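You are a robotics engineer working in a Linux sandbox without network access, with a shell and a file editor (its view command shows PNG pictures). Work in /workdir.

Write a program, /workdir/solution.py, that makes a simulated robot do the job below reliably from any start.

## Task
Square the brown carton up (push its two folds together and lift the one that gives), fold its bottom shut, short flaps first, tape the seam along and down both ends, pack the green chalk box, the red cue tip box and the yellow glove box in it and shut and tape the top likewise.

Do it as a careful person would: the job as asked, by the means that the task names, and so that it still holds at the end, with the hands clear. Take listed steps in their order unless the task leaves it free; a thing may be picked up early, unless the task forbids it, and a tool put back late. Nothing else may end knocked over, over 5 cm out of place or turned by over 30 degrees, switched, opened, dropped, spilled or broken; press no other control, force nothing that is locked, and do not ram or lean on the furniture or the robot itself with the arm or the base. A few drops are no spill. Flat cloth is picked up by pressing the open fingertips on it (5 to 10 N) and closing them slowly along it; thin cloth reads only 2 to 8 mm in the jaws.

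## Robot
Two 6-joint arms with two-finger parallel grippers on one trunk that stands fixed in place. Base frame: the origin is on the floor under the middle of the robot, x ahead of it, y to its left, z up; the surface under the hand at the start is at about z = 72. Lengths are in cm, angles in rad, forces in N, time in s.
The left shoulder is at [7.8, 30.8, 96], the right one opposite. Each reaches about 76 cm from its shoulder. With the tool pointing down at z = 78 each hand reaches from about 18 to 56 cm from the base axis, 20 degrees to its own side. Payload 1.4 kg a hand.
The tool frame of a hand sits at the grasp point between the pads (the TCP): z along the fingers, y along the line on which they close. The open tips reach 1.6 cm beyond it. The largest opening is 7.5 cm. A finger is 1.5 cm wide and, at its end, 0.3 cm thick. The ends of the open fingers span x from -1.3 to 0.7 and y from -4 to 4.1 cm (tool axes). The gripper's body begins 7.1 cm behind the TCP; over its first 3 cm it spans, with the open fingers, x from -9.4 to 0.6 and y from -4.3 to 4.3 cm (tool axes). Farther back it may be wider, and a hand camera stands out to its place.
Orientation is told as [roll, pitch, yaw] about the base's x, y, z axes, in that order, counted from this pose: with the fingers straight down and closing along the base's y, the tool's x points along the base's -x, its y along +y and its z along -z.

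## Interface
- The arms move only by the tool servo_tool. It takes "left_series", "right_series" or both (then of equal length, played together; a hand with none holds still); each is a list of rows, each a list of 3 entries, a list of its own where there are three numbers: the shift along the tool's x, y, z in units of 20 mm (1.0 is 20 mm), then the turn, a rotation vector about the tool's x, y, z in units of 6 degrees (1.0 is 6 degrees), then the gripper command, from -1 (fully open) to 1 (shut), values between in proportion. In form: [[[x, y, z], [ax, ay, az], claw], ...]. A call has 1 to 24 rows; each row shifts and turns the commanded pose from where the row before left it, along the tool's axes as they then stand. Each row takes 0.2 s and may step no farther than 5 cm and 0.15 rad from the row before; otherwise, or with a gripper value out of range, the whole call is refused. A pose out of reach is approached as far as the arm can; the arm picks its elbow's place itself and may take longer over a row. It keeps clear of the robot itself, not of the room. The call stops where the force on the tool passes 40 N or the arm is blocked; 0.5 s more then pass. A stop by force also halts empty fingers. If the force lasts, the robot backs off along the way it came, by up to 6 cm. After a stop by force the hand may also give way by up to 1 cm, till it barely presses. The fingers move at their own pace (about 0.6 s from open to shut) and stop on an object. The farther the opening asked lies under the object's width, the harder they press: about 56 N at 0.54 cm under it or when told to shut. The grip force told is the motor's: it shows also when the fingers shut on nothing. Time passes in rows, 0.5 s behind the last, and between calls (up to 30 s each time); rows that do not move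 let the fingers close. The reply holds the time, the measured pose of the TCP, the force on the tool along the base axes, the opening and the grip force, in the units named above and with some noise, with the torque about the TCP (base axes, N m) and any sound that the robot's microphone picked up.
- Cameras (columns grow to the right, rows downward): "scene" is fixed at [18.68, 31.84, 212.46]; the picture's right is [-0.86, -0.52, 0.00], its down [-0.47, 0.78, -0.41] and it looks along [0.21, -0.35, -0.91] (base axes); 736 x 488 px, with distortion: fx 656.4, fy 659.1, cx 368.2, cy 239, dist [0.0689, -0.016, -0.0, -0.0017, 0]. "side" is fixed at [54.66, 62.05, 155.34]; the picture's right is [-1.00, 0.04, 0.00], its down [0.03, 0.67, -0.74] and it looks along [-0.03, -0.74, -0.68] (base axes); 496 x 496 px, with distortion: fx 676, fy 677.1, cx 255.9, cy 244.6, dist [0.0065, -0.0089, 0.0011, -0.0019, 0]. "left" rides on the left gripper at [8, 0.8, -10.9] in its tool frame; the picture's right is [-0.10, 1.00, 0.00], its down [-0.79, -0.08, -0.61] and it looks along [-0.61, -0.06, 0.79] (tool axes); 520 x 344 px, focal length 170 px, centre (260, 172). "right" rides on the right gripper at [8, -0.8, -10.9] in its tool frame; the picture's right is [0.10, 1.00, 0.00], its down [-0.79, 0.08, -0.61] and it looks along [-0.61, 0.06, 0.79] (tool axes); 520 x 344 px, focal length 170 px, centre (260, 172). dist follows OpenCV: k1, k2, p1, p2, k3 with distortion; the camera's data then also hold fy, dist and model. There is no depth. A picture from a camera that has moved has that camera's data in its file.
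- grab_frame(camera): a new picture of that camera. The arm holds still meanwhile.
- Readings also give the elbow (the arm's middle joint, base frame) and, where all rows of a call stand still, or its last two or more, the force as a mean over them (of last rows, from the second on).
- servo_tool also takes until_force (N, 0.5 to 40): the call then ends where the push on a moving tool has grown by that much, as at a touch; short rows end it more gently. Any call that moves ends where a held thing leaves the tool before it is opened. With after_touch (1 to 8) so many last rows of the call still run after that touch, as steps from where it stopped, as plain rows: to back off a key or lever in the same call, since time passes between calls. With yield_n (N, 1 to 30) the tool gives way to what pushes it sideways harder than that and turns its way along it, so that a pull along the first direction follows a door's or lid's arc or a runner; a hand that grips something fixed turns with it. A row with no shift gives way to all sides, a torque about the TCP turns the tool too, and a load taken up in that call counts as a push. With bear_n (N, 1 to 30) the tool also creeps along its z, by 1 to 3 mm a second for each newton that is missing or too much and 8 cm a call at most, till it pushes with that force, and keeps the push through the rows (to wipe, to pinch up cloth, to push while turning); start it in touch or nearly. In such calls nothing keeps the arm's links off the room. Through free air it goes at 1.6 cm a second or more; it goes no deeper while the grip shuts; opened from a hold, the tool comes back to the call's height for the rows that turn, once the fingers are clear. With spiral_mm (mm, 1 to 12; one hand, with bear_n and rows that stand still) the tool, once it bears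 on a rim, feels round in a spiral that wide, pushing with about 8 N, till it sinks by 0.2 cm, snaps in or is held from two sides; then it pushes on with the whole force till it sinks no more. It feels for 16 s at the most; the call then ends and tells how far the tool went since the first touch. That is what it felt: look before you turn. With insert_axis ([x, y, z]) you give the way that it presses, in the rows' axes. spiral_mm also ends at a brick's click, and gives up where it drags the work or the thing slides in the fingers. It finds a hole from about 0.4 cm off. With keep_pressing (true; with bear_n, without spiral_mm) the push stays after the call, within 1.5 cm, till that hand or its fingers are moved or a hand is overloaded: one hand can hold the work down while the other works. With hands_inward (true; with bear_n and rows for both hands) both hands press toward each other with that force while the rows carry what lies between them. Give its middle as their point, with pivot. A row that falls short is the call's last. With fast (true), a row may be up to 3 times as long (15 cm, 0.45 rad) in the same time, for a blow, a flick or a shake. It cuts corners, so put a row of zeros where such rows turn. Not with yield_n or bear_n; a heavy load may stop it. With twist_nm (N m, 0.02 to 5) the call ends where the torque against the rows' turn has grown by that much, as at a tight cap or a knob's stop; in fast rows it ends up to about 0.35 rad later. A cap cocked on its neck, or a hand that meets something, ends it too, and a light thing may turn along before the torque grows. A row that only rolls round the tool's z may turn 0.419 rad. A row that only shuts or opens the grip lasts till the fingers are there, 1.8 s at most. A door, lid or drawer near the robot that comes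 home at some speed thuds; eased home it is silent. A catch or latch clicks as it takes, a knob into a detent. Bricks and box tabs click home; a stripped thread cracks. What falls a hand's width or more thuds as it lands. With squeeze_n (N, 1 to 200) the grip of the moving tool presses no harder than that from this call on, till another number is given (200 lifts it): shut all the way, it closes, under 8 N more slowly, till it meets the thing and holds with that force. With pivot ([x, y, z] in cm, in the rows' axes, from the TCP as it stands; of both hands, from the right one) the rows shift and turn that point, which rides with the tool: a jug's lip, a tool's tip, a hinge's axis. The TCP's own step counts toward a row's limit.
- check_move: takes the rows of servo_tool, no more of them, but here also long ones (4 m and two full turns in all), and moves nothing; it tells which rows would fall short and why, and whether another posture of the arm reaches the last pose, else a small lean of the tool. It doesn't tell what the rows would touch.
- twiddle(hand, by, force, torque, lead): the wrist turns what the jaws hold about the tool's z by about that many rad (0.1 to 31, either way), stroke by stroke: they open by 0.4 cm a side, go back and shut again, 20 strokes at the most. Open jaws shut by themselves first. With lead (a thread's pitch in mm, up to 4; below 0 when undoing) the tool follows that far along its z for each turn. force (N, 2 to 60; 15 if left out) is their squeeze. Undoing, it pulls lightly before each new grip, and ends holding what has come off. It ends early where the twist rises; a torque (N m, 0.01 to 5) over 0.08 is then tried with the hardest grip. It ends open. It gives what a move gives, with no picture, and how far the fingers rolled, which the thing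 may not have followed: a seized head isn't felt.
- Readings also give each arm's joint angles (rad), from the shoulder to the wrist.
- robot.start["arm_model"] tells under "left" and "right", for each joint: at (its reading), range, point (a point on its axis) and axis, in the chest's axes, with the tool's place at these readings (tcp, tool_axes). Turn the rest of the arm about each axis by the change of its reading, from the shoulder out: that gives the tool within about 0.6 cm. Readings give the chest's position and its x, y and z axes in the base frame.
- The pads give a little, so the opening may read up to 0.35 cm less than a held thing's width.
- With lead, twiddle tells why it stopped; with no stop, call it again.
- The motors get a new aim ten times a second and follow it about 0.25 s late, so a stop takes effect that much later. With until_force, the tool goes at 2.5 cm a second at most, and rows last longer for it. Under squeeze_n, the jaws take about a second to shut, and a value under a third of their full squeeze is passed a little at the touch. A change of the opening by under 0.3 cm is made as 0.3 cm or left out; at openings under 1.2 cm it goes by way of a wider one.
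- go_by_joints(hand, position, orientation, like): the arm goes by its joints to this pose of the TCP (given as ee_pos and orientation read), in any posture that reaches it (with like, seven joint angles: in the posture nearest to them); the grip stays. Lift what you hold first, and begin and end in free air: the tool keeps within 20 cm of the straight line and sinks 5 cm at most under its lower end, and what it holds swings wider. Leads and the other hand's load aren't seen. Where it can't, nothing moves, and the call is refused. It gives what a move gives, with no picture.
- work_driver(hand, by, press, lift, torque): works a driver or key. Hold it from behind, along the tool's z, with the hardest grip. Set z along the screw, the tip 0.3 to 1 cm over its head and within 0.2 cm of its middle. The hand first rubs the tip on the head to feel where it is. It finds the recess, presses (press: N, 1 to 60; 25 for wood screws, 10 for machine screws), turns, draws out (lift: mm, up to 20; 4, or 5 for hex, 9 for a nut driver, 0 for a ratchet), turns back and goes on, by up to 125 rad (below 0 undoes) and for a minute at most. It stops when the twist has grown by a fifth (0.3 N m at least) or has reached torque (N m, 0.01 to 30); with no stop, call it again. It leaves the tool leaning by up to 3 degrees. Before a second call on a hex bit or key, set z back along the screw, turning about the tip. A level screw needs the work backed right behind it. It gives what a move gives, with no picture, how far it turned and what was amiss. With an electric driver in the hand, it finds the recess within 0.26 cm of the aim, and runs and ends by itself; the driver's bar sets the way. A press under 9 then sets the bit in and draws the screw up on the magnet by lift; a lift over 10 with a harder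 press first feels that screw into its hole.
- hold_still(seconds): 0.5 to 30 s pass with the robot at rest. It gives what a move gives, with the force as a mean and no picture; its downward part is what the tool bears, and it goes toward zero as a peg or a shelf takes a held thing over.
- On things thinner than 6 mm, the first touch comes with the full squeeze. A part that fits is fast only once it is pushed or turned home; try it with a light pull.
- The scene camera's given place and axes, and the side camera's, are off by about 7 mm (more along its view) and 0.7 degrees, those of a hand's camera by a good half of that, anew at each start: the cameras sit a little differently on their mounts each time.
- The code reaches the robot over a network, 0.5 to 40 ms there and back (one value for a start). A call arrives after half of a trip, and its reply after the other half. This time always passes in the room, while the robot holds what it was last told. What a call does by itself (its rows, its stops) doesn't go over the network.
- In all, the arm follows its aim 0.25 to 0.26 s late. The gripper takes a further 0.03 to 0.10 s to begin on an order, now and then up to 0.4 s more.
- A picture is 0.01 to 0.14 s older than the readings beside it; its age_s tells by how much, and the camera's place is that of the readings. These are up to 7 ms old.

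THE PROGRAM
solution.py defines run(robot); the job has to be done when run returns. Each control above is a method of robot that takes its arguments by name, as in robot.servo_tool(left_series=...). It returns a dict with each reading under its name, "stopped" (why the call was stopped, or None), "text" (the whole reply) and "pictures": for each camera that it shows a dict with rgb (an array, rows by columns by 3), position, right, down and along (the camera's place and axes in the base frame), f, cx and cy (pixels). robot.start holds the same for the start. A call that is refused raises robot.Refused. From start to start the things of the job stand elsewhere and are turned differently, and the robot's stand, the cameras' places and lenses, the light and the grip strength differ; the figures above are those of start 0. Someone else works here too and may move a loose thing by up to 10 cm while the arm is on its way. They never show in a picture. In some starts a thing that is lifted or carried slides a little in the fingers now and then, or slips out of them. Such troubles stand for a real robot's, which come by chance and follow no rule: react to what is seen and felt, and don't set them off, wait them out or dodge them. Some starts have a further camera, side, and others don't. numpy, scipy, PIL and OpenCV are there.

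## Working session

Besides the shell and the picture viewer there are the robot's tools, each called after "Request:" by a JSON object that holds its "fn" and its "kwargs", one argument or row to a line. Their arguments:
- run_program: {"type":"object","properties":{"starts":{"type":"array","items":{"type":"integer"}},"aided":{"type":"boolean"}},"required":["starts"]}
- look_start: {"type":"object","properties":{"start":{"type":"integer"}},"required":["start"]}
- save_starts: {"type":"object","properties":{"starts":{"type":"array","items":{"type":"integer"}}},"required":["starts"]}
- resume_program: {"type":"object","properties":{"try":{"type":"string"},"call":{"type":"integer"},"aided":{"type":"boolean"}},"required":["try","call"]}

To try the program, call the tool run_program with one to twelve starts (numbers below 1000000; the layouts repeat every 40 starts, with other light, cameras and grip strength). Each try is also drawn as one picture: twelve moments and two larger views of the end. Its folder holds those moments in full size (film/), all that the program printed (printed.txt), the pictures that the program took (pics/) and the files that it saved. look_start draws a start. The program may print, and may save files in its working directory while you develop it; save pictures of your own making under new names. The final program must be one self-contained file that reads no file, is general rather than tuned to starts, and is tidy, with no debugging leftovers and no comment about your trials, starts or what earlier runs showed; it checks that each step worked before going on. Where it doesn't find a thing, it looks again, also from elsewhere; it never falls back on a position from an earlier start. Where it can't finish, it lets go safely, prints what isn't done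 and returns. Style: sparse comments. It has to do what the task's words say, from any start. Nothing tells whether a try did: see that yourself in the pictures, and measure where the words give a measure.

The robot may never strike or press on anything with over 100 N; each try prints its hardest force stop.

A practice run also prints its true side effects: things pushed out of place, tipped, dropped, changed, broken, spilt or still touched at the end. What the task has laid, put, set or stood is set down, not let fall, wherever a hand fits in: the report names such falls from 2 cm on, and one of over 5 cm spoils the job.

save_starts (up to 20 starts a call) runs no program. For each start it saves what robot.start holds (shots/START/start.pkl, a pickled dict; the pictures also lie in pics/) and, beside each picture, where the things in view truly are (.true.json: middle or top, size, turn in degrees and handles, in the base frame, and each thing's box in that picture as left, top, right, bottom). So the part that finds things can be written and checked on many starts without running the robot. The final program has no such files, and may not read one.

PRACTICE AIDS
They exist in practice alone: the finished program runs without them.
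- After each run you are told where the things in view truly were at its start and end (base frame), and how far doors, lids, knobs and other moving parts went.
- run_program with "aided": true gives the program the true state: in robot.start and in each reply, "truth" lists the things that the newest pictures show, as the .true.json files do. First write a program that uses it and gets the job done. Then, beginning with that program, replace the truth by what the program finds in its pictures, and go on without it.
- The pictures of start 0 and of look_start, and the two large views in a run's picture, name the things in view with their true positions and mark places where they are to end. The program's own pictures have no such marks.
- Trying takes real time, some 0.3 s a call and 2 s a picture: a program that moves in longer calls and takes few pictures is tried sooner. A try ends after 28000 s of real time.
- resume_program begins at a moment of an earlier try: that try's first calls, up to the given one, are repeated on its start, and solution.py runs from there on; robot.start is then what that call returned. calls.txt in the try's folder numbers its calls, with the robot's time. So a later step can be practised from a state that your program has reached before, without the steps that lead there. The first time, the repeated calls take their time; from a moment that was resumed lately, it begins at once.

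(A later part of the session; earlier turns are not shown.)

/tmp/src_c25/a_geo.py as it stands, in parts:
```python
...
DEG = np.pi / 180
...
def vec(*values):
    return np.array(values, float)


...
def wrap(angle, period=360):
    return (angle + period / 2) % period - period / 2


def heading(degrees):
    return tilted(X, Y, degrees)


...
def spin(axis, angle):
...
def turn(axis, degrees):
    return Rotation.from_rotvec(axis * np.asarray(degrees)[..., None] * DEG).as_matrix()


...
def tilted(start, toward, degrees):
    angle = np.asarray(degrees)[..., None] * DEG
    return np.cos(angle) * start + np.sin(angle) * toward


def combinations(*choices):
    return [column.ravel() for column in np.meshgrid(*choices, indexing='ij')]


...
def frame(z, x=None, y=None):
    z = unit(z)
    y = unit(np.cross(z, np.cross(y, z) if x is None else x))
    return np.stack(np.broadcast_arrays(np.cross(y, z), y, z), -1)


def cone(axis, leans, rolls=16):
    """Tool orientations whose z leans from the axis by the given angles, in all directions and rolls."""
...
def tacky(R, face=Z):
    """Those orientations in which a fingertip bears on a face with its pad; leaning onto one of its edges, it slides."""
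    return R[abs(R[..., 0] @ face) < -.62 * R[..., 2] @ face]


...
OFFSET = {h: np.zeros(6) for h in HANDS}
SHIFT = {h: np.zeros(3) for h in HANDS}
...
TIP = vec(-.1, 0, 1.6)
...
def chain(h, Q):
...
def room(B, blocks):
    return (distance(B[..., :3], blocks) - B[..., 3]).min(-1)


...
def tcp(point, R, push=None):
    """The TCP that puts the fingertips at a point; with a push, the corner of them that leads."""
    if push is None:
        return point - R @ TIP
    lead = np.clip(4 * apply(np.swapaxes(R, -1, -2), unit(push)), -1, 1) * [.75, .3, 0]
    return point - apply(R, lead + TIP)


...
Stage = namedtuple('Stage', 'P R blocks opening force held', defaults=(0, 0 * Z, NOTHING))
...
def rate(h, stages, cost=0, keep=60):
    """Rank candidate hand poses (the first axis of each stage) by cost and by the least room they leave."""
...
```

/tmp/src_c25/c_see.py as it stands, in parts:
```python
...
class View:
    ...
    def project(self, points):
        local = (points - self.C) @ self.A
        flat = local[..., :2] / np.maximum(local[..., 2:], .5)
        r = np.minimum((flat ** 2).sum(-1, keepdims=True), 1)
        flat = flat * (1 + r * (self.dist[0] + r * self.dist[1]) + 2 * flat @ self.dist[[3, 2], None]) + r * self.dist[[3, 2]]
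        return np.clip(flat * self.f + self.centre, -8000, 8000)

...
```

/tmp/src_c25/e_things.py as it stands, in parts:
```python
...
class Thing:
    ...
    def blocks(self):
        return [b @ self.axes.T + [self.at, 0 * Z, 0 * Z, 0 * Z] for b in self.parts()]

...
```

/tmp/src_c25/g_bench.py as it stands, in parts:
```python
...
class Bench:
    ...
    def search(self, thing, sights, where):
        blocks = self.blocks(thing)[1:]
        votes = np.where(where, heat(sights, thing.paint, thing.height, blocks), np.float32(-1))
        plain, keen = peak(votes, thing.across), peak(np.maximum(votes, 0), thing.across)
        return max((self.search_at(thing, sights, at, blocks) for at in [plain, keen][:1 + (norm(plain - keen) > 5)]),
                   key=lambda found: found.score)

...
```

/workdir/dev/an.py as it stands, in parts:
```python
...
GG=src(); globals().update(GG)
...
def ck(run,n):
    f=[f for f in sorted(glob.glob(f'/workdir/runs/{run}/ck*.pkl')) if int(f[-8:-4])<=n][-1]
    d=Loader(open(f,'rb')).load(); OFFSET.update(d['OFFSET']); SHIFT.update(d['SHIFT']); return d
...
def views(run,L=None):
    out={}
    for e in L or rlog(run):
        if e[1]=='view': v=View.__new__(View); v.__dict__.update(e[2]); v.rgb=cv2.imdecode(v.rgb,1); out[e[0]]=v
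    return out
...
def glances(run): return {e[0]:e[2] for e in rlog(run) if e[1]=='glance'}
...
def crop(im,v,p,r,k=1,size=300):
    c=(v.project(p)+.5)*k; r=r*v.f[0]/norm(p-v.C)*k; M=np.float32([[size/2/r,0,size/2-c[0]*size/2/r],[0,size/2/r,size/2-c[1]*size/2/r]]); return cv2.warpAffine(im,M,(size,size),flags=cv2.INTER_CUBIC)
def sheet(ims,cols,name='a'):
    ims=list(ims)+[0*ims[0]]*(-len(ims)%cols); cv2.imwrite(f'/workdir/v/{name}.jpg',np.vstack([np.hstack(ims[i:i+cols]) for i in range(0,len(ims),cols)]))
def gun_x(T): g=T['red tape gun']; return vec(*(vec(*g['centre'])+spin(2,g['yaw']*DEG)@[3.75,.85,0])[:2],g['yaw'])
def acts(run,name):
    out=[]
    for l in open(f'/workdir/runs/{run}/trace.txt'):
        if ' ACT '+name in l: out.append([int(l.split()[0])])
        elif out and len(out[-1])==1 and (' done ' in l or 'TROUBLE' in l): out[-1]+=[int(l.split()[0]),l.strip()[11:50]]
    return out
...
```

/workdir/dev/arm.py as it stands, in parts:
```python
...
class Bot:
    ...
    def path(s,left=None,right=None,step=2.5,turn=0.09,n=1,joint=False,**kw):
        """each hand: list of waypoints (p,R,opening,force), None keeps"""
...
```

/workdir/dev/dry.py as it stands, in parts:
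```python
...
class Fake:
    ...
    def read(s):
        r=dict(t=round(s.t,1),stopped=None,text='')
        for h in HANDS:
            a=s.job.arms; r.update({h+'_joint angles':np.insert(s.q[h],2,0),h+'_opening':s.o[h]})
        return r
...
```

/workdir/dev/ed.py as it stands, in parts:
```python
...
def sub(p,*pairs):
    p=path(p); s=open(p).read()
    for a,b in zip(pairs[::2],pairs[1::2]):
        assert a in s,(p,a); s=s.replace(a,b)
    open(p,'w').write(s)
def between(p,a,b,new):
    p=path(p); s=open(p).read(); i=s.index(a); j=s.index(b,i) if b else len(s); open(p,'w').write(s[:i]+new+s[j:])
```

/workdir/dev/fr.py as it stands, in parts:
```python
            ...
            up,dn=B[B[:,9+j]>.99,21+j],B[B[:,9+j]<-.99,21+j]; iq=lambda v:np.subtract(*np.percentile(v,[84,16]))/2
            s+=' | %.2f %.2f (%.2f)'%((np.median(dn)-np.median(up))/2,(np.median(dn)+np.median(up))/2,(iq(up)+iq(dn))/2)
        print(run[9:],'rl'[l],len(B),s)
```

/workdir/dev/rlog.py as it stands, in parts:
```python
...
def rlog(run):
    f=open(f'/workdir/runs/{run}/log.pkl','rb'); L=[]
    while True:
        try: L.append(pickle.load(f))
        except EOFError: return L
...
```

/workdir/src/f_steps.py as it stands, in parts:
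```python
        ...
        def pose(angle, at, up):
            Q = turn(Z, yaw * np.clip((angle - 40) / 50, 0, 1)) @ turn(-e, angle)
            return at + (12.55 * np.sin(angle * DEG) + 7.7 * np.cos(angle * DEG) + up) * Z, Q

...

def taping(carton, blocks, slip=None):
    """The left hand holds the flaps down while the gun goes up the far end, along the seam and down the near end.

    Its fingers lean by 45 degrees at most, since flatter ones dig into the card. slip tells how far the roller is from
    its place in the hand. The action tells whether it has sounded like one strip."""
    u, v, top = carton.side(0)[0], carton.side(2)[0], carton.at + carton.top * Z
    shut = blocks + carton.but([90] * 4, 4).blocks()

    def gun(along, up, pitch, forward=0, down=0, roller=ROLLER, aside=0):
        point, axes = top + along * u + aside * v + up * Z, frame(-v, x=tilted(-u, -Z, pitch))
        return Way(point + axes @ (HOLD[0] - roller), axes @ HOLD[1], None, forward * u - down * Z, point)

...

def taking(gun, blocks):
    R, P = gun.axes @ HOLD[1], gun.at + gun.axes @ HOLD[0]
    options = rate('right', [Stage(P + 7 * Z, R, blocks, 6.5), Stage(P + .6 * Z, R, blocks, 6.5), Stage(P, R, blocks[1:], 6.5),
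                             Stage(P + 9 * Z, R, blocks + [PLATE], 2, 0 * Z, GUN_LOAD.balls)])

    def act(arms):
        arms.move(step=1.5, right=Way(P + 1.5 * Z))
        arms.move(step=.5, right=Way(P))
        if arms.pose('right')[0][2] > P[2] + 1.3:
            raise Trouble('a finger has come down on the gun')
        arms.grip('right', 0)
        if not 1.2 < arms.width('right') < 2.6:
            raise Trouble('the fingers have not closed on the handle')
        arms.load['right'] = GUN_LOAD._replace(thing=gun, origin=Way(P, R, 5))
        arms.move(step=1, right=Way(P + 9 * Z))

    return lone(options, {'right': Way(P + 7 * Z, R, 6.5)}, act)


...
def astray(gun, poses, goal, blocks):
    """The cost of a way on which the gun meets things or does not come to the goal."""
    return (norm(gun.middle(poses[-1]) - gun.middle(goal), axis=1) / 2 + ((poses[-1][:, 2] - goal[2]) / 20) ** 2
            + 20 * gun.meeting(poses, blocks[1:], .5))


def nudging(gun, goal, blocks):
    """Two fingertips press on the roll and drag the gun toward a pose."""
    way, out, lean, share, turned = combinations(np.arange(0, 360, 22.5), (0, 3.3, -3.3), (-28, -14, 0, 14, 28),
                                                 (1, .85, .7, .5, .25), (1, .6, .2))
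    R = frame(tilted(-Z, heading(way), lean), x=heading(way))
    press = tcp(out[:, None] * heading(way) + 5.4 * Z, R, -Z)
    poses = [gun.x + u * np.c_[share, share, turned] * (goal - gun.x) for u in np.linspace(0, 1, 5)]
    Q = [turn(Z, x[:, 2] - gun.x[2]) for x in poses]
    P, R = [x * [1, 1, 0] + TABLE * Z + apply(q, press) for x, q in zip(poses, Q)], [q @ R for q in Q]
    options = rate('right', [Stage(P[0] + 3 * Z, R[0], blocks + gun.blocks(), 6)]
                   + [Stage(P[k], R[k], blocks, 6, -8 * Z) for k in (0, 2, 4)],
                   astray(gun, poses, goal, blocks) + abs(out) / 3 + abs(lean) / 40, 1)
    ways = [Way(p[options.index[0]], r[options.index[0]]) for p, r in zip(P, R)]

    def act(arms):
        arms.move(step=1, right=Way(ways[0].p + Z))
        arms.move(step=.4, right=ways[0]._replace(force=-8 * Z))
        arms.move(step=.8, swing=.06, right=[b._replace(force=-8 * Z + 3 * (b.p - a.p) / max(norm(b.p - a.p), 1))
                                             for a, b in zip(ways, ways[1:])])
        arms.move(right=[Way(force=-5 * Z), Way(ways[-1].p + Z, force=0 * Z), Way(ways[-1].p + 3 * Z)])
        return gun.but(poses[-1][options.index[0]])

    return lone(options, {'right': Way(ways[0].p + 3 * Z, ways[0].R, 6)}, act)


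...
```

```bash
cd /workdir && cat dev/an.py dev/rlog.py | cut -c1-200
```

```text
import sys,os,pickle,glob,re; sys.path.insert(0,'/workdir/dev')
os.environ['OMP_NUM_THREADS']=os.environ['OPENBLAS_NUM_THREADS']='1'
from rlog import src,rlog
import numpy as np
GG=src(); globals().update(GG)
np.set_printoptions(precision=2,suppress=True,linewidth=190)
class Loader(pickle.Unpickler):
    def persistent_load(s,k): return None if k=='robot' else GG[k]
def ck(run,n):
    f=[f for f in sorted(glob.glob(f'/workdir/runs/{run}/ck*.pkl')) if int(f[-8:-4])<=n][-1]
    d=Loader(open(f,'rb')).load(); OFFSET.update(d['OFFSET']); SHIFT.update(d['SHIFT']); return d
def calls(run): return {e[0]:e for e in rlog(run) if e[1] not in('view','glance','state')}
def q(r,h): return np.delete(r[h+'_joint angles'],2)
def views(run,L=None):
    out={}
    for e in L or rlog(run):
        if e[1]=='view': v=View.__new__(View); v.__dict__.update(e[2]); v.rgb=cv2.imdecode(v.rgb,1); out[e[0]]=v
    return out
def moves(run,a,b,hands=HANDS,frame_=None):
    """tip positions after calls a..b in a frame (origin, axes)"""
    ck(run,a); C=calls(run); o,A=frame_ or (0*Z,np.eye(3))
    for n in range(a,b+1):
        if n in C and 'left_joint angles' in C[n][3]:
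            r=C[n][3]; s=''
            for h in hands: c=chain(h,q(r,h)+OFFSET[h]); s+=' %s tip%s F%s w%.1f'%(h[0],(c.P+c.R@TIP-o)@A,np.round(vec(*r[h+'_force'])@A),r[h+'_opening'])
            print(n,'%.0f'%r['t'],s)
    for h in hands: print(h,'z',c.R[:,2]@A if h==hands[-1] else chain(h,q(r,h)+OFFSET[h]).R[:,2]@A,'x',chain(h,q(r,h)+OFFSET[h]).R[:,0]@A)
def glances(run): return {e[0]:e[2] for e in rlog(run) if e[1]=='glance'}
def flatframe(run,n):
    f=glances(run)[n]['T']['brown carton']; return vec(*f['centre'][:2],72),spin(2,f['yaw']*DEG)
def survey(run):
    """bench and sights of the tour"""
    d=ck(run,max(n for n in [int(f[-8:-4]) for f in glob.glob(f'/workdir/runs/{run}/ck*.pkl')] if n<60)); b=d['job'].bench; V=list(views(run).values())[:23]
    for v in V: v.C,v.A=v.told; OFFSET0={h:OFFSET[h].copy() for h in HANDS}
    S={h:SHIFT[h].copy() for h in HANDS}
    for v in V:
        if v.camera in HANDS:
            h=v.camera; at,axes=b.eyes.mount[h]; C,A=v.told; v.told=C,A
        v.C,v.A=b.eyes.locate(v,b.eyes.fix[v.camera])
    return d,b,[Sight(v,b.white[v.camera]) for v in V]
def draw(v,shape,x,col=(0,255,0),im=None,k=1):
    im=cv2.resize(v.rgb[...,::-1],None,fx=k,fy=k,interpolation=cv2.INTER_CUBIC) if im is None else im
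    for paint,pol in shape(vec(*x)[None]).items(): cv2.polylines(im,np.int32((v.project(pol[0])+.5)*k*16-8),True,col,1,cv2.LINE_AA,4)
    return im
def crop(im,v,p,r,k=1,size=300):
    c=(v.project(p)+.5)*k; r=r*v.f[0]/norm(p-v.C)*k; M=np.float32([[size/2/r,0,size/2-c[0]*size/2/r],[0,size/2/r,size/2-c[1]*size/2/r]]); return cv2.warpAffine(im,M,(size,size),flags=cv2.INTER_CUBIC)
def sheet(ims,cols,name='a'):
    ims=list(ims)+[0*ims[0]]*(-len(ims)%cols); cv2.imwrite(f'/workdir/v/{name}.jpg',np.vstack([np.hstack(ims[i:i+cols]) for i in range(0,len(ims),cols)]))
def gun_x(T): g=T['red tape gun']; return vec(*(vec(*g['centre'])+spin(2,g['yaw']*DEG)@[3.75,.85,0])[:2],g['yaw'])
def acts(run,name):
    out=[]
    for l in open(f'/workdir/runs/{run}/trace.txt'):
        if ' ACT '+name in l: out.append([int(l.split()[0])])
        elif out and len(out[-1])==1 and (' done ' in l or 'TROUBLE' in l): out[-1]+=[int(l.split()[0]),l.strip()[11:50]]
    return out
def why(h,stages,cost=0,top=1):
    """per-stage margins of the best candidate"""
    o=RATE(h,stages,cost,top); n=max(len(s.P) if s.P.ndim>1 else 1 for s in stages); i=o.index[0]; out=[]
    for s in stages:
        P,R=np.broadcast_to(s.P,(n,3))[i],np.broadcast_to(s.R,(n,3,3))[i]; Q,m=joints(h,P,R); c=chain(h,Q); L=Q+spring(h,c,s.force)
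        r=dict(lim=10*m,guard=guard(h,Q,s.opening),link=room(links(c),s.blocks),skin=3*room(skin(c,s.opening,s.held),s.blocks),led=min(10*slack(h,L),guard(h,L,s.opening))+.5); k=min(r,key=r.get)
        if k=='lim': k+=str(np.minimum(Q-OFFSET[h]-LOW,HIGH-Q+OFFSET[h]).argmin()+1 if slack(h,Q)<=m+1e-9 else 'R')
        if k in('skin','link'): k+='#%d'%np.argmin([room(skin(c,s.opening,s.held) if k=='skin' else links(c),[b]) for b in s.blocks])
        out.append('%s%.1f'%(k+':',min(r.values())))
    print('  ',h,'room%.1f cost%.1f'%(o.room[0],o.cost[0]),*out)
RATE=rate
def explain(f,G=None):
    G=G or GG; old=G['rate']
    def r(h,stages,cost=0,keep=60): why(h,stages,cost); return old(h,stages,cost,keep)
    G['rate']=r
    try: p=f(); print('  plan room %.1f'%p.room); return p
    finally: G['rate']=old
def showglance(run,n,r=20,size=330,true=True):
    ck(run,n); L=rlog(run); V=views(run,L); g=[e[2] for e in L if e[1]=='glance' and e[0]==n][-1]; th=GG[g['cls']].__new__(GG[g['cls']]); th.__dict__.update(g['d']); ims=[]; S=[]
    for k in sorted(k for k in V if k<=n)[-3:]:
        v=V[k]; s=Sight(v,g['white'][v.camera]); S.append(s); p=th.at+th.height*Z
        ims.append(crop(draw(v,th.shape,th.x,k=2),v,p,r,2,size)); m=s.map(th.paint,g['blocks'][1:],norm(p-v.C)); ims.append(crop(cv2.cvtColor(np.uint8(127+127*m),cv2.COLOR_GRAY2BGR),v,p,r,1,size))
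    return th,g,S,ims
import pickle,runpy,numpy as np,glob
np.set_printoptions(precision=2,suppress=True,linewidth=170)
def rlog(run):
    f=open(f'/workdir/runs/{run}/log.pkl','rb'); L=[]
    while True:
        try: L.append(pickle.load(f))
        except EOFError: return L
def src():
    G={}; exec(''.join(open(f).read() for f in sorted(glob.glob('/workdir/src/[a-z]_*.py'))),G); return G
```

```bash
cd /workdir && cat > /tmp/q10.py <<'EOF'
from an import *
import time
old=open('/tmp/src_c25/f_steps.py').read(); old=old[old.index('def taping('):old.index('def taking(')].replace('def taping(','def taping0('); exec(old,GG)
out=[]
for d in sorted(glob.glob('runs/11[69]_start*')):
    run=os.path.basename(d)
    for l in open(d+'/trace.txt'):
        if re.search(r'STEP (4|10) ',l):
            j=ck(run,int(l.split()[0]))['job']; b=j.bench; c=b.carton; bl=b.blocks(c,b.gun)
            t=time.time(); r0=GG['taping0'](c,bl).room; t1=time.time(); r1=taping(c,bl).room; out.append('%.1f>%.1f'%(r0,r1))
print(*out, '%.2f %.2f'%(t1-t,time.time()-t1))
EOF
dev/py /tmp/q10.py
```

```text
2.0>2.0 1.3>0.2 2.2>2.5 1.2>0.6 2.9>2.0 2.4>2.4 2.4>1.5 1.9>0.8 1.9>1.2 2.1>2.3 3.0>1.4 0.7>0.8 1.1>0.8 1.8>0.4 2.1>2.1 2.0>1.8 2.5>2.6 2.3>2.0 2.0>2.0 1.8>1.8 1.9>1.9 1.6>1.6 1.0>0.1 2.2>1.5 1.3>-0.3 2.2>2.0 1.6>0.1 1.5>-0.2 2.1>1.1 1.8>0.8 0.6>1.3 0.7>-0.3 2.6>2.3 2.0>2.0 2.3>2.3 1.7>1.7 1.9>1.0 1.8>1.8 1.7>1.2 2.1>2.1 1.8>1.0 0.10 0.11
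```

```bash
cd /workdir && sed -n '/STEP 11/,$p' runs/119_start188/trace.txt | grep "see\|ACT" | cut -c1-130 | head -50; dev/py -c "
from an import *
j=ck('119_start188',820)['job']; print(j.home.x)
"
```

```text
 819  1519   see tape gun off0.9 [26.3 -47.9 -97.2] err [-0.3 -0.0 -0.2] z2.9 tilt0 f0.78/2.1 cpu0.9
 824  1526   see tape gun off0.5 [26.3 -48.1 -96.1] err [-0.3 -0.2 0.9] z2.9 tilt0 f0.84/1.6 cpu1.0
 824  1526  ACT nudging
 833  1544   see tape gun off19.0 [23.3 -47.6 -79.5] err [-0.5 -0.4 -0.5] z2.9 tilt0 f0.77/2.0 f0.77/2.0 cpu4.4
 837  1554   see tape gun off0.5 [23.3 -47.1 -79.3] err [-0.4 0.1 -0.3] z2.9 tilt0 f0.86/1.2 cpu0.9
 837  1554  ACT nudging
 846  1572   see tape gun off18.1 [22.0 -47.2 -77.6] err [-0.5 -0.2 0.4] z2.9 tilt0 f0.79/1.8 f0.79/1.8 cpu4.4
 850  1583   see tape gun off0.2 [22.1 -47.0 -77.8] err [-0.4 0.0 0.2] z2.9 tilt0 f0.87/1.4 cpu1.0
 850  1583  ACT nudging
 859  1598   see tape gun off17.0 [21.5 -47.2 -75.5] err [-0.4 -0.4 0.5] z2.9 tilt0 f0.81/1.7 f0.81/1.7 cpu4.4
 863  1607   see tape gun off0.5 [21.5 -46.9 -76.2] err [-0.4 -0.0 -0.2] z2.9 tilt0 f0.88/1.1 cpu0.9
 863  1607  ACT nudging
 872  1620   see tape gun off15.1 [20.3 -45.8 -68.9] err [-0.5 -0.1 0.1] z2.9 tilt0 f0.79/1.5 f0.79/1.5 cpu4.4
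 876  1629   see tape gun off0.7 [20.6 -45.7 -70.0] err [-0.3 0.0 -1.0] z2.9 tilt0 f0.71/1.3 cpu0.9
 877  1632  ACT nudging
 886  1644   see tape gun off13.5 [19.9 -45.7 -64.4] err [-0.6 -0.0 0.6] z2.9 tilt0 f0.78/1.5 f0.78/1.5 cpu4.3
 890  1652   see tape gun off1.3 [20.3 -45.6 -67.0] err [-0.2 0.1 -2.0] z2.9 tilt0 f0.61/1.2 cpu0.9
 891  1655  ACT nudging
 900  1667   see tape gun off12.6 [19.9 -45.7 -61.6] err [-0.5 -0.2 1.4] z2.9 tilt0 f0.78/1.5 f0.78/1.5 cpu4.4
 904  1676   see tape gun None [19.9 -45.7 -61.6] err [-0.5 -0.2 1.4] z2.9 tilt0 f0.80/1.0 cpu0.9
 909  1683   see tape gun off0.1 [19.8 -45.8 -61.6] err [-0.6 -0.2 1.4] z2.9 tilt0 f0.85/1.6 cpu0.9
 910  1690  ACT nudging
 919  1703   see tape gun off13.6 [19.2 -45.7 -59.5] err [-0.6 -0.2 0.5] z2.9 tilt0 f0.77/1.5 f0.77/1.5 cpu4.4
 923  1713   see tape gun off0.5 [19.2 -45.3 -60.0] err [-0.6 0.2 0.0] z2.9 tilt0 f0.88/1.4 cpu1.0
 923  1713  ACT nudging
 932  1727   see tape gun off13.2 [19.1 -45.6 -58.2] err [-0.6 -0.1 1.8] z2.9 tilt0 f0.77/1.5 f0.77/1.5 cpu4.3
 936  1737   see tape gun off0.8 [19.2 -45.3 -59.8] err [-0.5 0.2 0.2] z2.9 tilt0 f0.88/1.5 cpu1.0
 937  1739  ACT nudging
 946  1752   see tape gun off12.7 [19.1 -45.7 -57.1] err [-0.6 -0.2 -0.1] z2.9 tilt0 f0.77/1.5 f0.76/1.5 cpu4.4
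 950  1762   see tape gun off0.6 [19.2 -45.2 -57.5] err [-0.5 0.3 -0.5] z2.9 tilt0 f0.87/1.5 cpu1.0
 950  1762  ACT nudging
 959  1775   see tape gun off12.2 [19.1 -45.5 -55.1] err [-0.5 -0.1 0.9] z2.9 tilt0 f0.77/1.5 f0.77/1.5 cpu4.6
 963  1785   see tape gun off0.7 [19.2 -45.2 -56.3] err [-0.4 0.2 -0.3] z2.9 tilt0 f0.87/1.5 cpu1.0
 964  1788  ACT nudging
 973  1801   see tape gun off10.8 [19.0 -45.5 -51.2] err [-0.6 -0.1 0.8] z2.9 tilt0 f0.76/1.5 f0.76/1.5 cpu4.3
 977  1810   see tape gun off0.6 [19.0 -45.2 -52.0] err [-0.6 0.3 0.0] z2.9 tilt0 f0.85/1.5 cpu1.0
 978  1814  ACT nudging
 987  1826   see tape gun off10.4 [18.8 -45.6 -50.4] err [-0.7 -0.3 0.6] z2.9 tilt0 f0.76/1.5 f0.76/1.5 cpu4.4
[ 16.63 -45.14 -21.81]
```

```bash
cd /workdir && cat > /tmp/q11.py <<'EOF'
from an import *
rows=[]
for d in sorted(glob.glob('runs/11[679]_start*')):
    run=os.path.basename(d)
    if not os.path.exists(d+'/log.pkl'): continue
    try: g=glances(run)
    except Exception: continue
    for name in ('nudging','hauling','shoving'):
        for a in acts(run,name):
            if len(a)<3 or 'done' not in a[2]: continue
            pre=[n for n in g if n<=a[0] and g[n]['cls']=='Gun']; post=[n for n in g if n>a[1] and g[n]['cls']=='Gun']
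            if not pre or not post: continue
            x0=gun_x(g[pre[-1]]['T']); s0=g[pre[-1]]['d']['x']; e=g[post[0]]['before']; x1=gun_x(g[post[0]]['T'])
            rows.append((name,norm((e-s0)[:2]),(e-s0)[2],norm((x1-x0)[:2]),wrap((x1-x0)[2]),run[-3:]))
for r in sorted(rows,key=lambda r:(r[0],abs(r[2]))): print('%s plan %.0f/%.0f got %.0f/%.0f %s'%(r[0][0],*r[1:]),end=' | ')
EOF
dev/py /tmp/q11.py; grep -n "class Gun" -A32 src/e_things.py; grep -n "GUN_PAINTS\s*=" -B4 -A10 src/e_things.py
```

```text
h plan 8/1 got 8/1 214 | h plan 3/-1 got 0/1 150 | h plan 5/-2 got 0/1 150 | h plan 8/-2 got 0/0 195 | h plan 5/-2 got 2/3 150 | h plan 8/-2 got 1/3 155 | h plan 8/-4 got 8/0 150 | h plan 3/-5 got 0/1 150 | h plan 1/-7 got 2/-15 214 | h plan 2/-7 got 3/-6 190 | h plan 2/7 got 1/3 214 | h plan 2/8 got 1/3 214 | h plan 5/-8 got 0/1 190 | h plan 3/8 got 1/4 214 | h plan 1/-9 got 1/-8 155 | h plan 1/10 got 0/2 155 | h plan 4/-12 got 0/0 190 | h plan 4/-12 got 2/-3 190 | h plan 4/-12 got 0/0 190 | h plan 4/-13 got 0/0 190 | h plan 8/-13 got 5/-2 155 | h plan 7/15 got 3/2 214 | h plan 6/-28 got 5/-43 173 | n plan 7/-0 got 6/-3 190 | n plan 15/0 got 15/1 144 | n plan 8/0 got 6/0 196 | n plan 7/-0 got 7/0 190 | n plan 22/0 got 12/54 191 | n plan 18/0 got 17/0 146 | n plan 13/-0 got 12/-1 147 | n plan 4/0 got 5/2 150 | n plan 8/0 got 8/0 197 | n plan 7/-1 got 6/-4 150 | n plan 14/1 got 13/3 192 | n plan 18/-1 got 18/0 146 | n plan 6/-1 got 6/0 144 | n plan 0/1 got 0/0 150 | n plan 8/1 got 7/4 194 | n plan 0/1 got 0/0 150 | n plan 0/1 got 0/0 150 | n plan 0/1 got 0/1 150 | n plan 10/-1 got 9/2 143 | n plan 1/1 got 0/1 150 | n plan 0/1 got 0/1 155 | n plan 20/-2 got 20/1 144 | n plan 10/-2 got 10/2 143 | n plan 19/6 got 19/3 214 | n plan 1/8 got 0/1 150 | n plan 4/9 got 5/8 173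 | n plan 19/10 got 18/9 214 | n plan 9/-10 got 8/-6 214 | n plan 4/-10 got 4/-6 193 | n plan 12/-11 got 11/-8 189 | n plan 21/16 got 20/16 197 | n plan 11/18 got 10/17 189 | n plan 10/21 got 9/18 196 | n plan 20/21 got 19/17 147 | n plan 6/-21 got 5/-10 189 | n plan 1/25 got 0/13 150 | n plan 5/26 got 6/21 155 | n plan 2/26 got 0/1 155 | n plan 2/27 got 0/0 155 | n plan 2/28 got 0/1 155 | n plan 0/28 got 1/18 190 | n plan 2/29 got 0/1 155 | n plan 1/29 got 0/6 150 | n plan 2/-29 got 0/-1 188 | n plan 4/-29 got 3/-16 188 | n plan 2/30 got 0/1 188 | n plan 7/-31 got 5/-6 190 | n plan 11/32 got 11/34 145 | n plan 3/34 got 0/4 188 | n plan 15/36 got 13/8 155 | n plan 3/36 got 0/1 188 | n plan 6/-36 got 7/-31 214 | n plan 3/38 got 0/3 188 | n plan 3/38 got 0/0 188 | n plan 10/-38 got 10/-34 145 | n plan 15/39 got 15/35 142 | n plan 3/39 got 2/10 150 | n plan 6/-39 got 5/-38 173 | n plan 9/39 got 9/26 194 | n plan 6/-40 got 6/-30 188 | n plan 18/-40 got 18/-39 155 | n plan 3/40 got 1/3 188 | n plan 12/-40 got 10/-33 193 | n plan 3/-40 got 3/-7 194 | n plan 13/40 got 13/35 172 | n plan 14/-40 got 11/-22 147 | n plan 14/-41 got 12/-24 197 | n plan 0/45 got 0/2 188 | n plan 1/48 got 0/4 188 | n plan 6/-49 got 4/-21 196 | n plan 14/-50 got 14/-39 142 | n plan 12/-50 got 11/-40 172 | n plan 16/-52 got 15/-40 150 | n plan 5/54 got 5/26 190 | n plan 2/54 got 2/7 188 | n plan 3/56 got 1/2 188 | n plan 4/58 got 1/1 188 | n plan 8/59 got 7/25 150 | n plan 12/-60 got 11/-37 190 | n plan 6/-61 got 4/-20 194 | n plan 3/-70 got 1/-18 194 | n plan 6/74 got 3/18 188 | n plan 3/-80 got 2/-1 188 | n plan 2/-81 got 0/-1 188 | n plan 2/-81 got 0/-1 188 | n plan 3/-82 got 2/-11 188 | n plan 7/82 got 6/72 173 | n plan 11/-87 got 6/-14 188 | s plan 3/0 got 2/-3 214 | s plan 8/1 got 7/-3 214 | s plan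 8/-7 got 8/-2 190 | 99:class Gun(Thing):
100-    """It lies on its side; its axes start under the roll's middle, with x toward the nose."""
101-    name, paint, spread, height, across, least = 'tape gun', 'roll', (1, 1, 5), 4, 10, .25
102-    turns = 0, -12, 12, -24, 24
103-
104-    @staticmethod
105-    def middle(x):
106-        return x[..., :2] + (spin(2, x[..., 2] * DEG) @ vec(-3.7, -.9, 0))[..., :2]
107-
108-    def near(self, x, far, turned):
109-        return norm(self.middle(self.x) - self.middle(x)) < far and abs(self.x[2] - x[2]) < turned
110-
111-    def parts(self):
112-        return [block(2.8 * Z, 5.4 * heading(a), 3.1 * heading(a + 90), 2.8 * Z) for a in (0, 60, 120)] + [
113-            block(vec(7.4, -4.9, 2.9), 4.2 * X, 2.2 * Y, 2.9 * Z),
114-            block(vec(7, -1.4, 2.9), 5.6 * heading(-50), heading(40), 2.9 * Z), block(vec(-12.2, -2.6, 2.2), 6.9 * X, Y, 2.2 * Z)]
115-
116-    def rim(self):
117-        return np.vstack([5.4 * heading(np.arange(0, 360, 30)), np.linspace([-6, -2.6, 0], [-19.1, -2.6, 0], 5),
118-                          vec([0, 0, 0], [4.3, -6.5, 0], [7.8, -7, 0], [11.6, -7, 0], [11.6, -4.5, 0], [8.9, -2.3, 0], [6.5, .6, 0])])
119-
120-    def shape(self, x):
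121-        return {paint: posed(x, pieces) for paint, pieces in GUN_PAINTS.items()}
122-
123-
124-class Carton(Thing):
125-    """Made of sheets, each given by its middle and two half edges."""
126-    name, paint, least, upright, taped = 'carton', 'brown', .55, False, False
127-
128-    def parts(self):
129-        return [block(m, a, b, .2 * unit(np.cross(a, b))) for m, a, b in zip(*(s[0] for s in self.sheets(self.x[None])))]
130-
131-    def shape(self, x):
91-
92-ROLLER = vec(10.4, -5.9, 3)
93-STRIP = vec([[4.1, 3.5, .6], [4.1, 3.5, 5.3], [11.3, -5.1, 5.3], [11.3, -5.1, .6]])
94-NOSE = drum(ROLLER + 2.6 * Z, 1.3, 5.2)
95:GUN_PAINTS = {'roll': np.concatenate([drum(5.4 * Z, 5.45, 4.9), STRIP, NOSE[8:]]), 'dark': NOSE,
96-              'hub': np.concatenate([disc(5.45 * Z, 3.75), faces(vec(-13, -2.6, 2.9), vec(12, 1.9, 2.8))])}
97-
98-
99-class Gun(Thing):
100-    """It lies on its side; its axes start under the roll's middle, with x toward the nose."""
101-    name, paint, spread, height, across, least = 'tape gun', 'roll', (1, 1, 5), 4, 10, .25
102-    turns = 0, -12, 12, -24, 24
103-
104-    @staticmethod
105-    def middle(x):
```

```bash
cd /workdir && cat > /tmp/e2.py <<'EOF'
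from ed import *
between('f_steps', 'def nudging(gun, goal, blocks):', "    Q = [turn(Z, x[:, 2] - gun.x[2]) for x in poses]", '''def nudging(gun, goal, blocks):
    """Two fingertips press on the roll and drag the gun toward a pose. It turns only while it slides, so they may make a detour."""
    courses = np.vstack([np.c_[np.transpose(combinations((1, .85, .7, .5, .25), (1, .6, .2))), np.zeros((15, 3))],
                         [[1, 1, *far * heading(a)] for a in (-90, -45, 0, 45) for far in (4, 7)]])
    way, out, lean, k = combinations(np.arange(0, 360, 22.5), (0, 3.3, -3.3), (-28, -14, 0, 14, 28), range(len(courses)))
    R = frame(tilted(-Z, heading(way), lean), x=heading(way))
    press = tcp(out[:, None] * heading(way) + 5.4 * Z, R, -Z)
    change, detour = courses[k][:, [0, 0, 1]] * (goal - gun.x), courses[k, 2:]
    length = sum(norm(change[:, :2] / 2 + side * detour[:, :2], axis=1) for side in (1, -1))
    change[:, 2] = np.clip(change[:, 2], -4 * length, 4 * length)
    poses = [gun.x + u * change + (1 - abs(2 * u - 1)) * detour for u in np.linspace(0, 1, 5)]
''')
sub('f_steps', "astray(gun, poses, goal, blocks) + abs(out) / 3 + abs(lean) / 40, 1)", "astray(gun, poses, goal, blocks) + abs(out) / 3 + abs(lean) / 40 + norm(detour, axis=1) / 8, 1)")
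EOF
dev/py /tmp/e2.py; sed -n '/^def nudging/,/^def trailing/p' src/f_steps.py | head -20; cat dev/ed.py; grep -n "gun\|TROUBLE\|ACT nud\|ACT haul" runs/119_start191/trace.txt | cut -c1-150 | head -20;  grep -n "gun\|TROUBLE\|ACT nud\|ACT haul" runs/119_start195/trace.txt | cut -c1-150 | head
```

```text
def nudging(gun, goal, blocks):
    """Two fingertips press on the roll and drag the gun toward a pose. It turns only while it slides, so they may make a detour."""
    courses = np.vstack([np.c_[np.transpose(combinations((1, .85, .7, .5, .25), (1, .6, .2))), np.zeros((15, 3))],
                         [[1, 1, *far * heading(a)] for a in (-90, -45, 0, 45) for far in (4, 7)]])
    way, out, lean, k = combinations(np.arange(0, 360, 22.5), (0, 3.3, -3.3), (-28, -14, 0, 14, 28), range(len(courses)))
    R = frame(tilted(-Z, heading(way), lean), x=heading(way))
    press = tcp(out[:, None] * heading(way) + 5.4 * Z, R, -Z)
    change, detour = courses[k][:, [0, 0, 1]] * (goal - gun.x), courses[k, 2:]
    length = sum(norm(change[:, :2] / 2 + side * detour[:, :2], axis=1) for side in (1, -1))
    change[:, 2] = np.clip(change[:, 2], -4 * length, 4 * length)
    poses = [gun.x + u * change + (1 - abs(2 * u - 1)) * detour for u in np.linspace(0, 1, 5)]
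    Q = [turn(Z, x[:, 2] - gun.x[2]) for x in poses]
    P, R = [x * [1, 1, 0] + TABLE * Z + apply(q, press) for x, q in zip(poses, Q)], [q @ R for q in Q]
    options = rate('right', [Stage(P[0] + 3 * Z, R[0], blocks + gun.blocks(), 6)]
                   + [Stage(P[k], R[k], blocks, 6, -8 * Z) for k in (0, 2, 4)],
                   astray(gun, poses, goal, blocks) + abs(out) / 3 + abs(lean) / 40 + norm(detour, axis=1) / 8, 1)
    ways = [Way(p[options.index[0]], r[options.index[0]]) for p, r in zip(P, R)]

    def act(arms):
        arms.move(step=1, right=Way(ways[0].p + Z))
def path(p): return '/workdir/'+p if '.' in p else '/workdir/src/'+p+'.py'
def sub(p,*pairs):
    p=path(p); s=open(p).read()
    for a,b in zip(pairs[::2],pairs[1::2]):
        assert a in s,(p,a); s=s.replace(a,b)
    open(p,'w').write(s)
def between(p,a,b,new):
    p=path(p); s=open(p).read(); i=s.index(a); j=s.index(b,i) if b else len(s); open(p,'w').write(s[:i]+new+s[j:])
6:  54    89   find tape gun [15.4 -40.3 -60.4] err [-0.6 0.4 -0.4] z2.9 tilt0 f0.78/2.5
50: 221   446   see tape gun off0.3 [15.3 -40.1 -59.9] err [-0.7 0.6 0.1] z2.9 tilt0 f0.84/1.8 cpu0.9
52: 225   450   see tape gun None [15.3 -40.1 -59.9] err [-0.7 0.6 0.1] z2.9 tilt0 f0.55/0.6 cpu1.0
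53: 230   460   see tape gun off0.3 [15.4 -39.9 -60.3] err [-0.6 0.8 -0.3] z2.9 tilt0 f0.87/1.7 cpu1.0
55: 231   464  ACT nudging
57: 241   482   see tape gun None [35.3 -30.1 -59.9] err [7.2 9.6 -53.9] z2.9 tilt0 f0.33/1.6 f0.70/1.2 cpu4.3
58: 247   495   see tape gun off29.1 [27.6 -39.5 -7.3] err [-0.5 0.1 -1.3] z2.9 tilt0 f0.67/3.1 f0.66/3.1 cpu8.6
78:    self.move_gun(goal, lambda: taking(gun, bench.blocks(gun)).room > .4 or gun.gap(goal()) < 1.5)
80:  File "solution.py", line 2522, in move_gun
81:    self.until(good, act, lambda: gun, tries)
95:    self.step(gun, lambda: better(way(gun, pose, self.bench.blocks(gun)) for way in (nudging, hauling, shoving)), 2)
6:  54    88   find tape gun [11.1 -37.2 -45.5] err [-1.3 0.1 -0.5] z2.9 tilt0 f0.79/2.4
57: 234   460   see tape gun off0.6 [11.1 -36.7 -44.4] err [-1.2 0.5 0.6] z2.9 tilt0 f0.91/1.6 cpu1.0
59: 238   467   see tape gun None [11.1 -36.7 -44.4] err [-1.2 0.5 0.6] z2.9 tilt0 f0.79/1.0 cpu1.0
60: 243   478   see tape gun off0.2 [11.1 -36.8 -44.1] err [-1.2 0.4 0.9] z2.9 tilt0 f0.97/1.2 cpu1.0
62: 244   483  ACT hauling
64: 253   497   see tape gun None [14.5 -44.1 -45.6] err [2.1 -6.9 -0.6] z2.9 tilt0 f0.95/1.2 f0.95/1.2 cpu4.6
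65: 259   507   see tape gun off7.9 [11.3 -37.0 -45.0] err [-1.1 0.2 0.0] z2.9 tilt0 f0.90/2.1 f0.90/2.1 cpu9.2
85:    self.move_gun(goal, lambda: taking(gun, bench.blocks(gun)).room > .4 or gun.gap(goal()) < 1.5)
87:  File "solution.py", line 2522, in move_gun
88:    self.until(good, act, lambda: gun, tries)
```

```bash
cd /workdir && cat > /tmp/q12.py <<'EOF'
from an import *
for run in ('119_start195','119_start190','119_start214','116_start155','116_start173'):
    g=glances(run); L=rlog(run); S={n:k['right'] for n,kind,k,r in L if kind=='state' and 'right' in k}
    for a in acts(run,'hauling'):
        if len(a)<3: continue
        pre=[n for n in g if n<=a[0] and g[n]['cls']=='Gun'][-1]; post=[n for n in g if n>a[1] and g[n]['cls']=='Gun'][0]
        OFFSET.update(g[pre]['OFFSET']); SHIFT.update(g[pre]['SHIFT'])
        x0=gun_x(g[pre]['T']); s0=g[pre]['d']['x']; x1=gun_x(g[post]['T']); ns=[n for n in S if a[0]<n<=a[1]]
        def tip(n,x,w=4): c=chain('right',S[n][w]); return (c.P+c.R@TIP-vec(*x[:2],72))@spin(2,x[2]*DEG)
        f=lambda v:'['+' '.join('%.1f'%x for x in v)+']'
        R=chain('right',S[ns[0]][0]).R
        print(run[-3:],a[0],'gun',f(x0),'tip(seen)',f(tip(ns[1],s0)),'true',f(tip(ns[1],x0)),'end',*(f(tip(n,x0)) for n in ns[2:3]),'z',f(R[:,2]@spin(2,x0[2]*DEG)),'xz%.1f'%R[2,0],'got',f(x1-x0),a[2][:9])
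EOF
dev/py /tmp/q12.py
```

```text
195 244 gun [12.4 -37.3 -45.0] tip(seen) [10.4 -6.0 5.9] true [9.3 -6.4 5.9] end [19.3 -10.2 4.9] z [-0.0 0.0 -1.0] xz0.0 got [0.0 0.0 0.0] done haul
190 296 gun [11.8 -39.9 -43.0] tip(seen) [10.4 -6.1 5.8] true [10.4 -6.8 5.8] end z [0.0 -0.0 -1.0] xz-0.0 got [0.0 0.0 0.0] TROUBLE s
190 314 gun [11.8 -39.9 -43.0] tip(seen) [10.3 -5.7 5.8] true [10.5 -6.7 5.8] end [13.5 -12.6 5.1] z [0.0 -0.0 -1.0] xz-0.0 got [0.0 0.0 0.0] done haul
190 328 gun [11.8 -39.9 -43.0] tip(seen) [10.4 -5.9 5.7] true [10.4 -6.9 5.7] end [13.0 -12.4 5.2] z [0.0 0.0 -1.0] xz-0.0 got [0.0 0.0 0.0] done haul
190 342 gun [11.8 -39.9 -43.0] tip(seen) [10.2 -6.2 5.6] true [10.1 -7.2 5.6] end [15.6 -12.4 5.0] z [0.0 -0.0 -1.0] xz-0.0 got [0.0 -0.0 1.0] done haul
190 356 gun [11.9 -40.0 -42.0] tip(seen) [10.3 -5.9 5.7] true [10.5 -6.7 5.7] end [13.2 -12.4 5.3] z [-0.0 0.0 -1.0] xz0.0 got [0.0 0.0 0.0] done haul
190 369 gun [11.9 -40.0 -42.0] tip(seen) [10.1 -5.8 5.7] true [10.3 -6.7 5.7] end [12.7 -12.4 5.3] z [-0.0 0.0 -1.0] xz0.0 got [0.4 -2.0 -3.0] done haul
190 382 gun [12.3 -42.0 -45.0] tip(seen) [10.2 -5.7 5.7] true [10.4 -6.7 5.7] end [11.7 -9.9 5.6] z [0.0 0.0 -1.0] xz-0.0 got [0.3 -3.0 -6.0] done haul
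214 334 gun [8.3 -39.3 -60.0] tip(seen) [10.0 -6.1 5.8] true [8.7 -6.4 5.8] end [18.7 -3.7 5.2] z [0.0 0.0 -1.0] xz-0.0 got [0.5 -2.6 2.0] done haul
214 349 gun [8.8 -41.9 -58.0] tip(seen) [4.5 0.5 5.8] true [3.8 0.4 5.8] end [11.4 2.6 5.7] z [-0.1 0.3 -0.9] xz-0.1 got [5.7 -5.3 1.0] done haul
214 896 gun [14.1 -41.7 -70.0] tip(seen) [10.6 -5.9 5.9] true [10.4 -6.2 5.9] end [8.8 -2.7 5.0] z [0.0 -0.0 -1.0] xz-0.0 got [0.3 1.3 4.0] done haul
214 938 gun [12.1 -41.5 -69.0] tip(seen) [10.7 -6.3 5.9] true [10.5 -6.4 5.9] end [8.9 -2.8 5.0] z [0.0 0.0 -1.0] xz-0.0 got [0.3 0.9 3.0] done haul
214 952 gun [12.4 -40.6 -66.0] tip(seen) [10.7 -6.1 5.9] true [10.2 -6.5 5.9] end [9.0 -2.8 5.1] z [0.0 0.0 -1.0] xz-0.0 got [0.3 0.8 3.0] done haul
214 965 gun [12.7 -39.8 -63.0] tip(seen) [10.8 -5.4 5.9] true [10.1 -5.7 5.9] end [6.4 -7.9 5.0] z [0.0 0.0 -1.0] xz-0.0 got [-1.6 0.6 -15.0] done haul
155 221 gun [12.4 -37.3 -45.0] tip(seen) [10.1 -6.0 5.8] true [8.1 -6.1 5.8] end [18.1 -10.5 4.9] z [0.0 -0.0 -1.0] xz-0.0 got [0.5 -0.8 3.0] done haul
155 235 gun [12.9 -38.1 -42.0] tip(seen) [10.2 -6.0 5.8] true [8.3 -5.5 5.8] end [15.3 -12.7 5.1] z [-0.0 0.0 -1.0] xz0.0 got [1.4 -5.2 -2.0] done haul
155 885 gun [16.8 -37.1 -50.0] tip(seen) [9.8 -5.9 5.6] true [8.3 -6.5 5.6] end [9.4 -3.5 5.0] z [0.0 -0.0 -1.0] xz-0.0 got [0.2 -0.1 2.0] done haul
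155 913 gun [16.9 -37.3 -47.0] tip(seen) [9.6 -5.7 5.6] true [8.4 -6.4 5.6] end [7.7 -9.3 5.7] z [0.0 -0.0 -1.0] xz-0.0 got [-0.7 -0.9 -8.0] done haul
173 350 gun [14.7 -32.7 -23.0] tip(seen) [3.1 3.3 5.9] true [2.0 3.1 5.9] end [9.5 0.0 5.4] z [-0.6 0.1 -0.8] xz-0.1 got [4.6 -2.9 -43.0] done haul
```

```bash
cd /workdir && cat > /tmp/q13.py <<'EOF'
from an import *
for run,n in (('119_start190',296),('119_start195',244),('119_start214',334),('116_start150',300),('116_start155',221)):
    j=ck(run,n)['job']; b=j.bench; gun=b.gun; blocks=b.blocks(gun); print(run,gun.x)
    for r in (4.2,4.8):
      for leans in ((0,20,35,50),(58,66),(74,)):
        R=tacky(cone(-Z,leans,24)); a,i=combinations(np.arange(-130,41,10),range(len(R))); R=R[i]
        P=tcp(gun.at+r*heading(a)+5.4*Z,R,-Z); sh=5*heading(-45)
        o=rate('right',[Stage(P-2.5*R[...,2]+.7*Z,R,blocks),Stage(P+Z,R,blocks+gun.blocks(),0,-8*Z),Stage(P+sh,R,blocks,0,-8*Z)],0,1); k=o.index[0]
        print('  ',r,leans,'room%.1f'%o.room[0],a[k],R[k][:,2],R[k][:,0])
EOF
dev/py /tmp/q13.py; sed -n '/^def guard/,/^def [a-z]*(/p' src/a_geo.py | head -40
```

```text
119_start190 [ 11.05 -40.68 -41.73]
   4.2 (0, 20, 35, 50) room-0.9 -90 [-0.76  0.13 -0.64] [ 0.37  0.89 -0.26]
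   4.2 (58, 66) room-0.6 0 [-0.68 -0.61 -0.41] [-0.59  0.79 -0.17]
   4.2 (74,) room-0.4 0 [-0.6  -0.75 -0.28] [-0.76  0.64 -0.1 ]
   4.8 (0, 20, 35, 50) room-0.3 -90 [-0.76  0.13 -0.64] [ 0.37  0.89 -0.26]
   4.8 (58, 66) room-0.0 10 [-0.68 -0.61 -0.41] [-0.59  0.79 -0.17]
   4.8 (74,) room0.2 0 [-0.6  -0.75 -0.28] [-0.76  0.64 -0.1 ]
119_start195 [ 11.14 -36.72 -44.41]
   4.2 (0, 20, 35, 50) room-0.8 0 [-0.67  0.38 -0.64] [0.33 0.92 0.2 ]
   4.2 (58, 66) room-0.6 0 [-0.27  0.87 -0.41] [-0.9  -0.37 -0.22]
   4.2 (74,) room-0.6 0 [-0.78 -0.56 -0.28] [-0.56  0.82 -0.09]
   4.8 (0, 20, 35, 50) room-0.2 0 [-0.67  0.38 -0.64] [0.33 0.92 0.2 ]
   4.8 (58, 66) room-0.0 0 [-0.27  0.87 -0.41] [-0.9  -0.37 -0.22]
   4.8 (74,) room-0.1 0 [-0.78 -0.56 -0.28] [-0.56  0.82 -0.09]
119_start214 [  7.51 -38.9  -58.21]
   4.2 (0, 20, 35, 50) room-0.4 -90 [ 0.25  0.72 -0.64] [-0.96  0.28 -0.07]
   4.2 (58, 66) room-0.4 -90 [ 0.25  0.81 -0.53] [-0.96  0.13 -0.26]
   4.2 (74,) room-1.3 -130 [-0.86  0.43 -0.28] [ 0.46  0.89 -0.04]
   4.8 (0, 20, 35, 50) room0.1 -90 [ 0.25  0.72 -0.64] [-0.96  0.28 -0.07]
   4.8 (58, 66) room0.1 -90 [ 0.25  0.81 -0.53] [-0.96  0.13 -0.26]
   4.8 (74,) room-0.9 -120 [-0.86  0.43 -0.28] [ 0.46  0.89 -0.04]
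116_start150 [ 11.8  -41.44 -37.72]
   4.2 (0, 20, 35, 50) room-0.1 -90 [-0.76  0.13 -0.64] [ 0.37  0.89 -0.26]
   4.2 (58, 66) room-0.0 0 [-0.83 -0.39 -0.41] [ 0.36 -0.92  0.15]
   4.2 (74,) room0.3 0 [-0.6  -0.75 -0.28] [-0.76  0.64 -0.1 ]
   4.8 (0, 20, 35, 50) room0.5 -90 [-0.76  0.13 -0.64] [ 0.37  0.89 -0.26]
   4.8 (58, 66) room0.5 10 [-0.83 -0.39 -0.41] [ 0.36 -0.92  0.15]
   4.8 (74,) room0.8 10 [-0.6  -0.75 -0.28] [-0.76  0.64 -0.1 ]
116_start155 [ 10.96 -35.94 -45.24]
   4.2 (0, 20, 35, 50) room-0.9 0 [-0.67  0.38 -0.64] [0.33 0.92 0.2 ]
   4.2 (58, 66) room-0.6 0 [-0.7   0.59 -0.41] [0.58 0.8  0.17]
   4.2 (74,) room-0.7 10 [-0.9  -0.33 -0.28] [-0.32  0.94 -0.08]
   4.8 (0, 20, 35, 50) room-0.4 0 [-0.67  0.38 -0.64] [0.33 0.92 0.2 ]
   4.8 (58, 66) room-0.1 0 [-0.27  0.87 -0.41] [-0.9  -0.37 -0.22]
   4.8 (74,) room-0.3 -10 [-0.78 -0.56 -0.28] [-0.56  0.82 -0.09]
def guard(h, Q, opening):
    """The room left before the robot, going by its readings, refuses to come nearer to its own trunk."""
    c, half = chain(h, Q - OFFSET[h]), np.vstack([GUARD_FINGER + [0, opening / 2, 0, 0], GUARD_BODY])
    hand = balls(c.P - SHIFT[h], c.R, np.vstack([half, half[:-1] * [1, -1, 1, 1]]))
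    return np.minimum(room(hand, TRUNK), distance(c.bend - SHIFT[h], [PLATE, MAST]) - 3.3) - 3.6


def tcp(point, R, push=None):
```

```bash
cd /workdir && cat > /tmp/q14.py <<'EOF'
from an import *
ims=[]
for run,ns in (('119_start190',(296,314,328)),('119_start214',(896,938,965))):
    L=rlog(run); V=views(run,L); g=glances(run)
    for n in ns:
        m=[k for k in g if k<=n][-1]; x=gun_x(g[m]['T']); s=g[m]['d']['x']; v=[V[k] for k in sorted(V) if k<=m and V[k].camera=='right'][-1]
        p=vec(*s[:2],72)+spin(2,s[2]*DEG)@vec(7,-4,4)
        im=cv2.resize(v.rgb[...,::-1],None,fx=4,fy=4,interpolation=cv2.INTER_CUBIC); im=np.uint8(255*(im/255)**.6)
        c=v.project(vec(*s[:2],72)+spin(2,s[2]*DEG)@vec(10.4,-5.9,5.6)); cv2.circle(im,np.int32((c+.5)*4),4,(0,255,0),-1)
        ims.append(crop(im,v,p,11,4,480))
sheet(ims,3)
EOF
dev/py /tmp/q14.py
```

```text
(no output)
```

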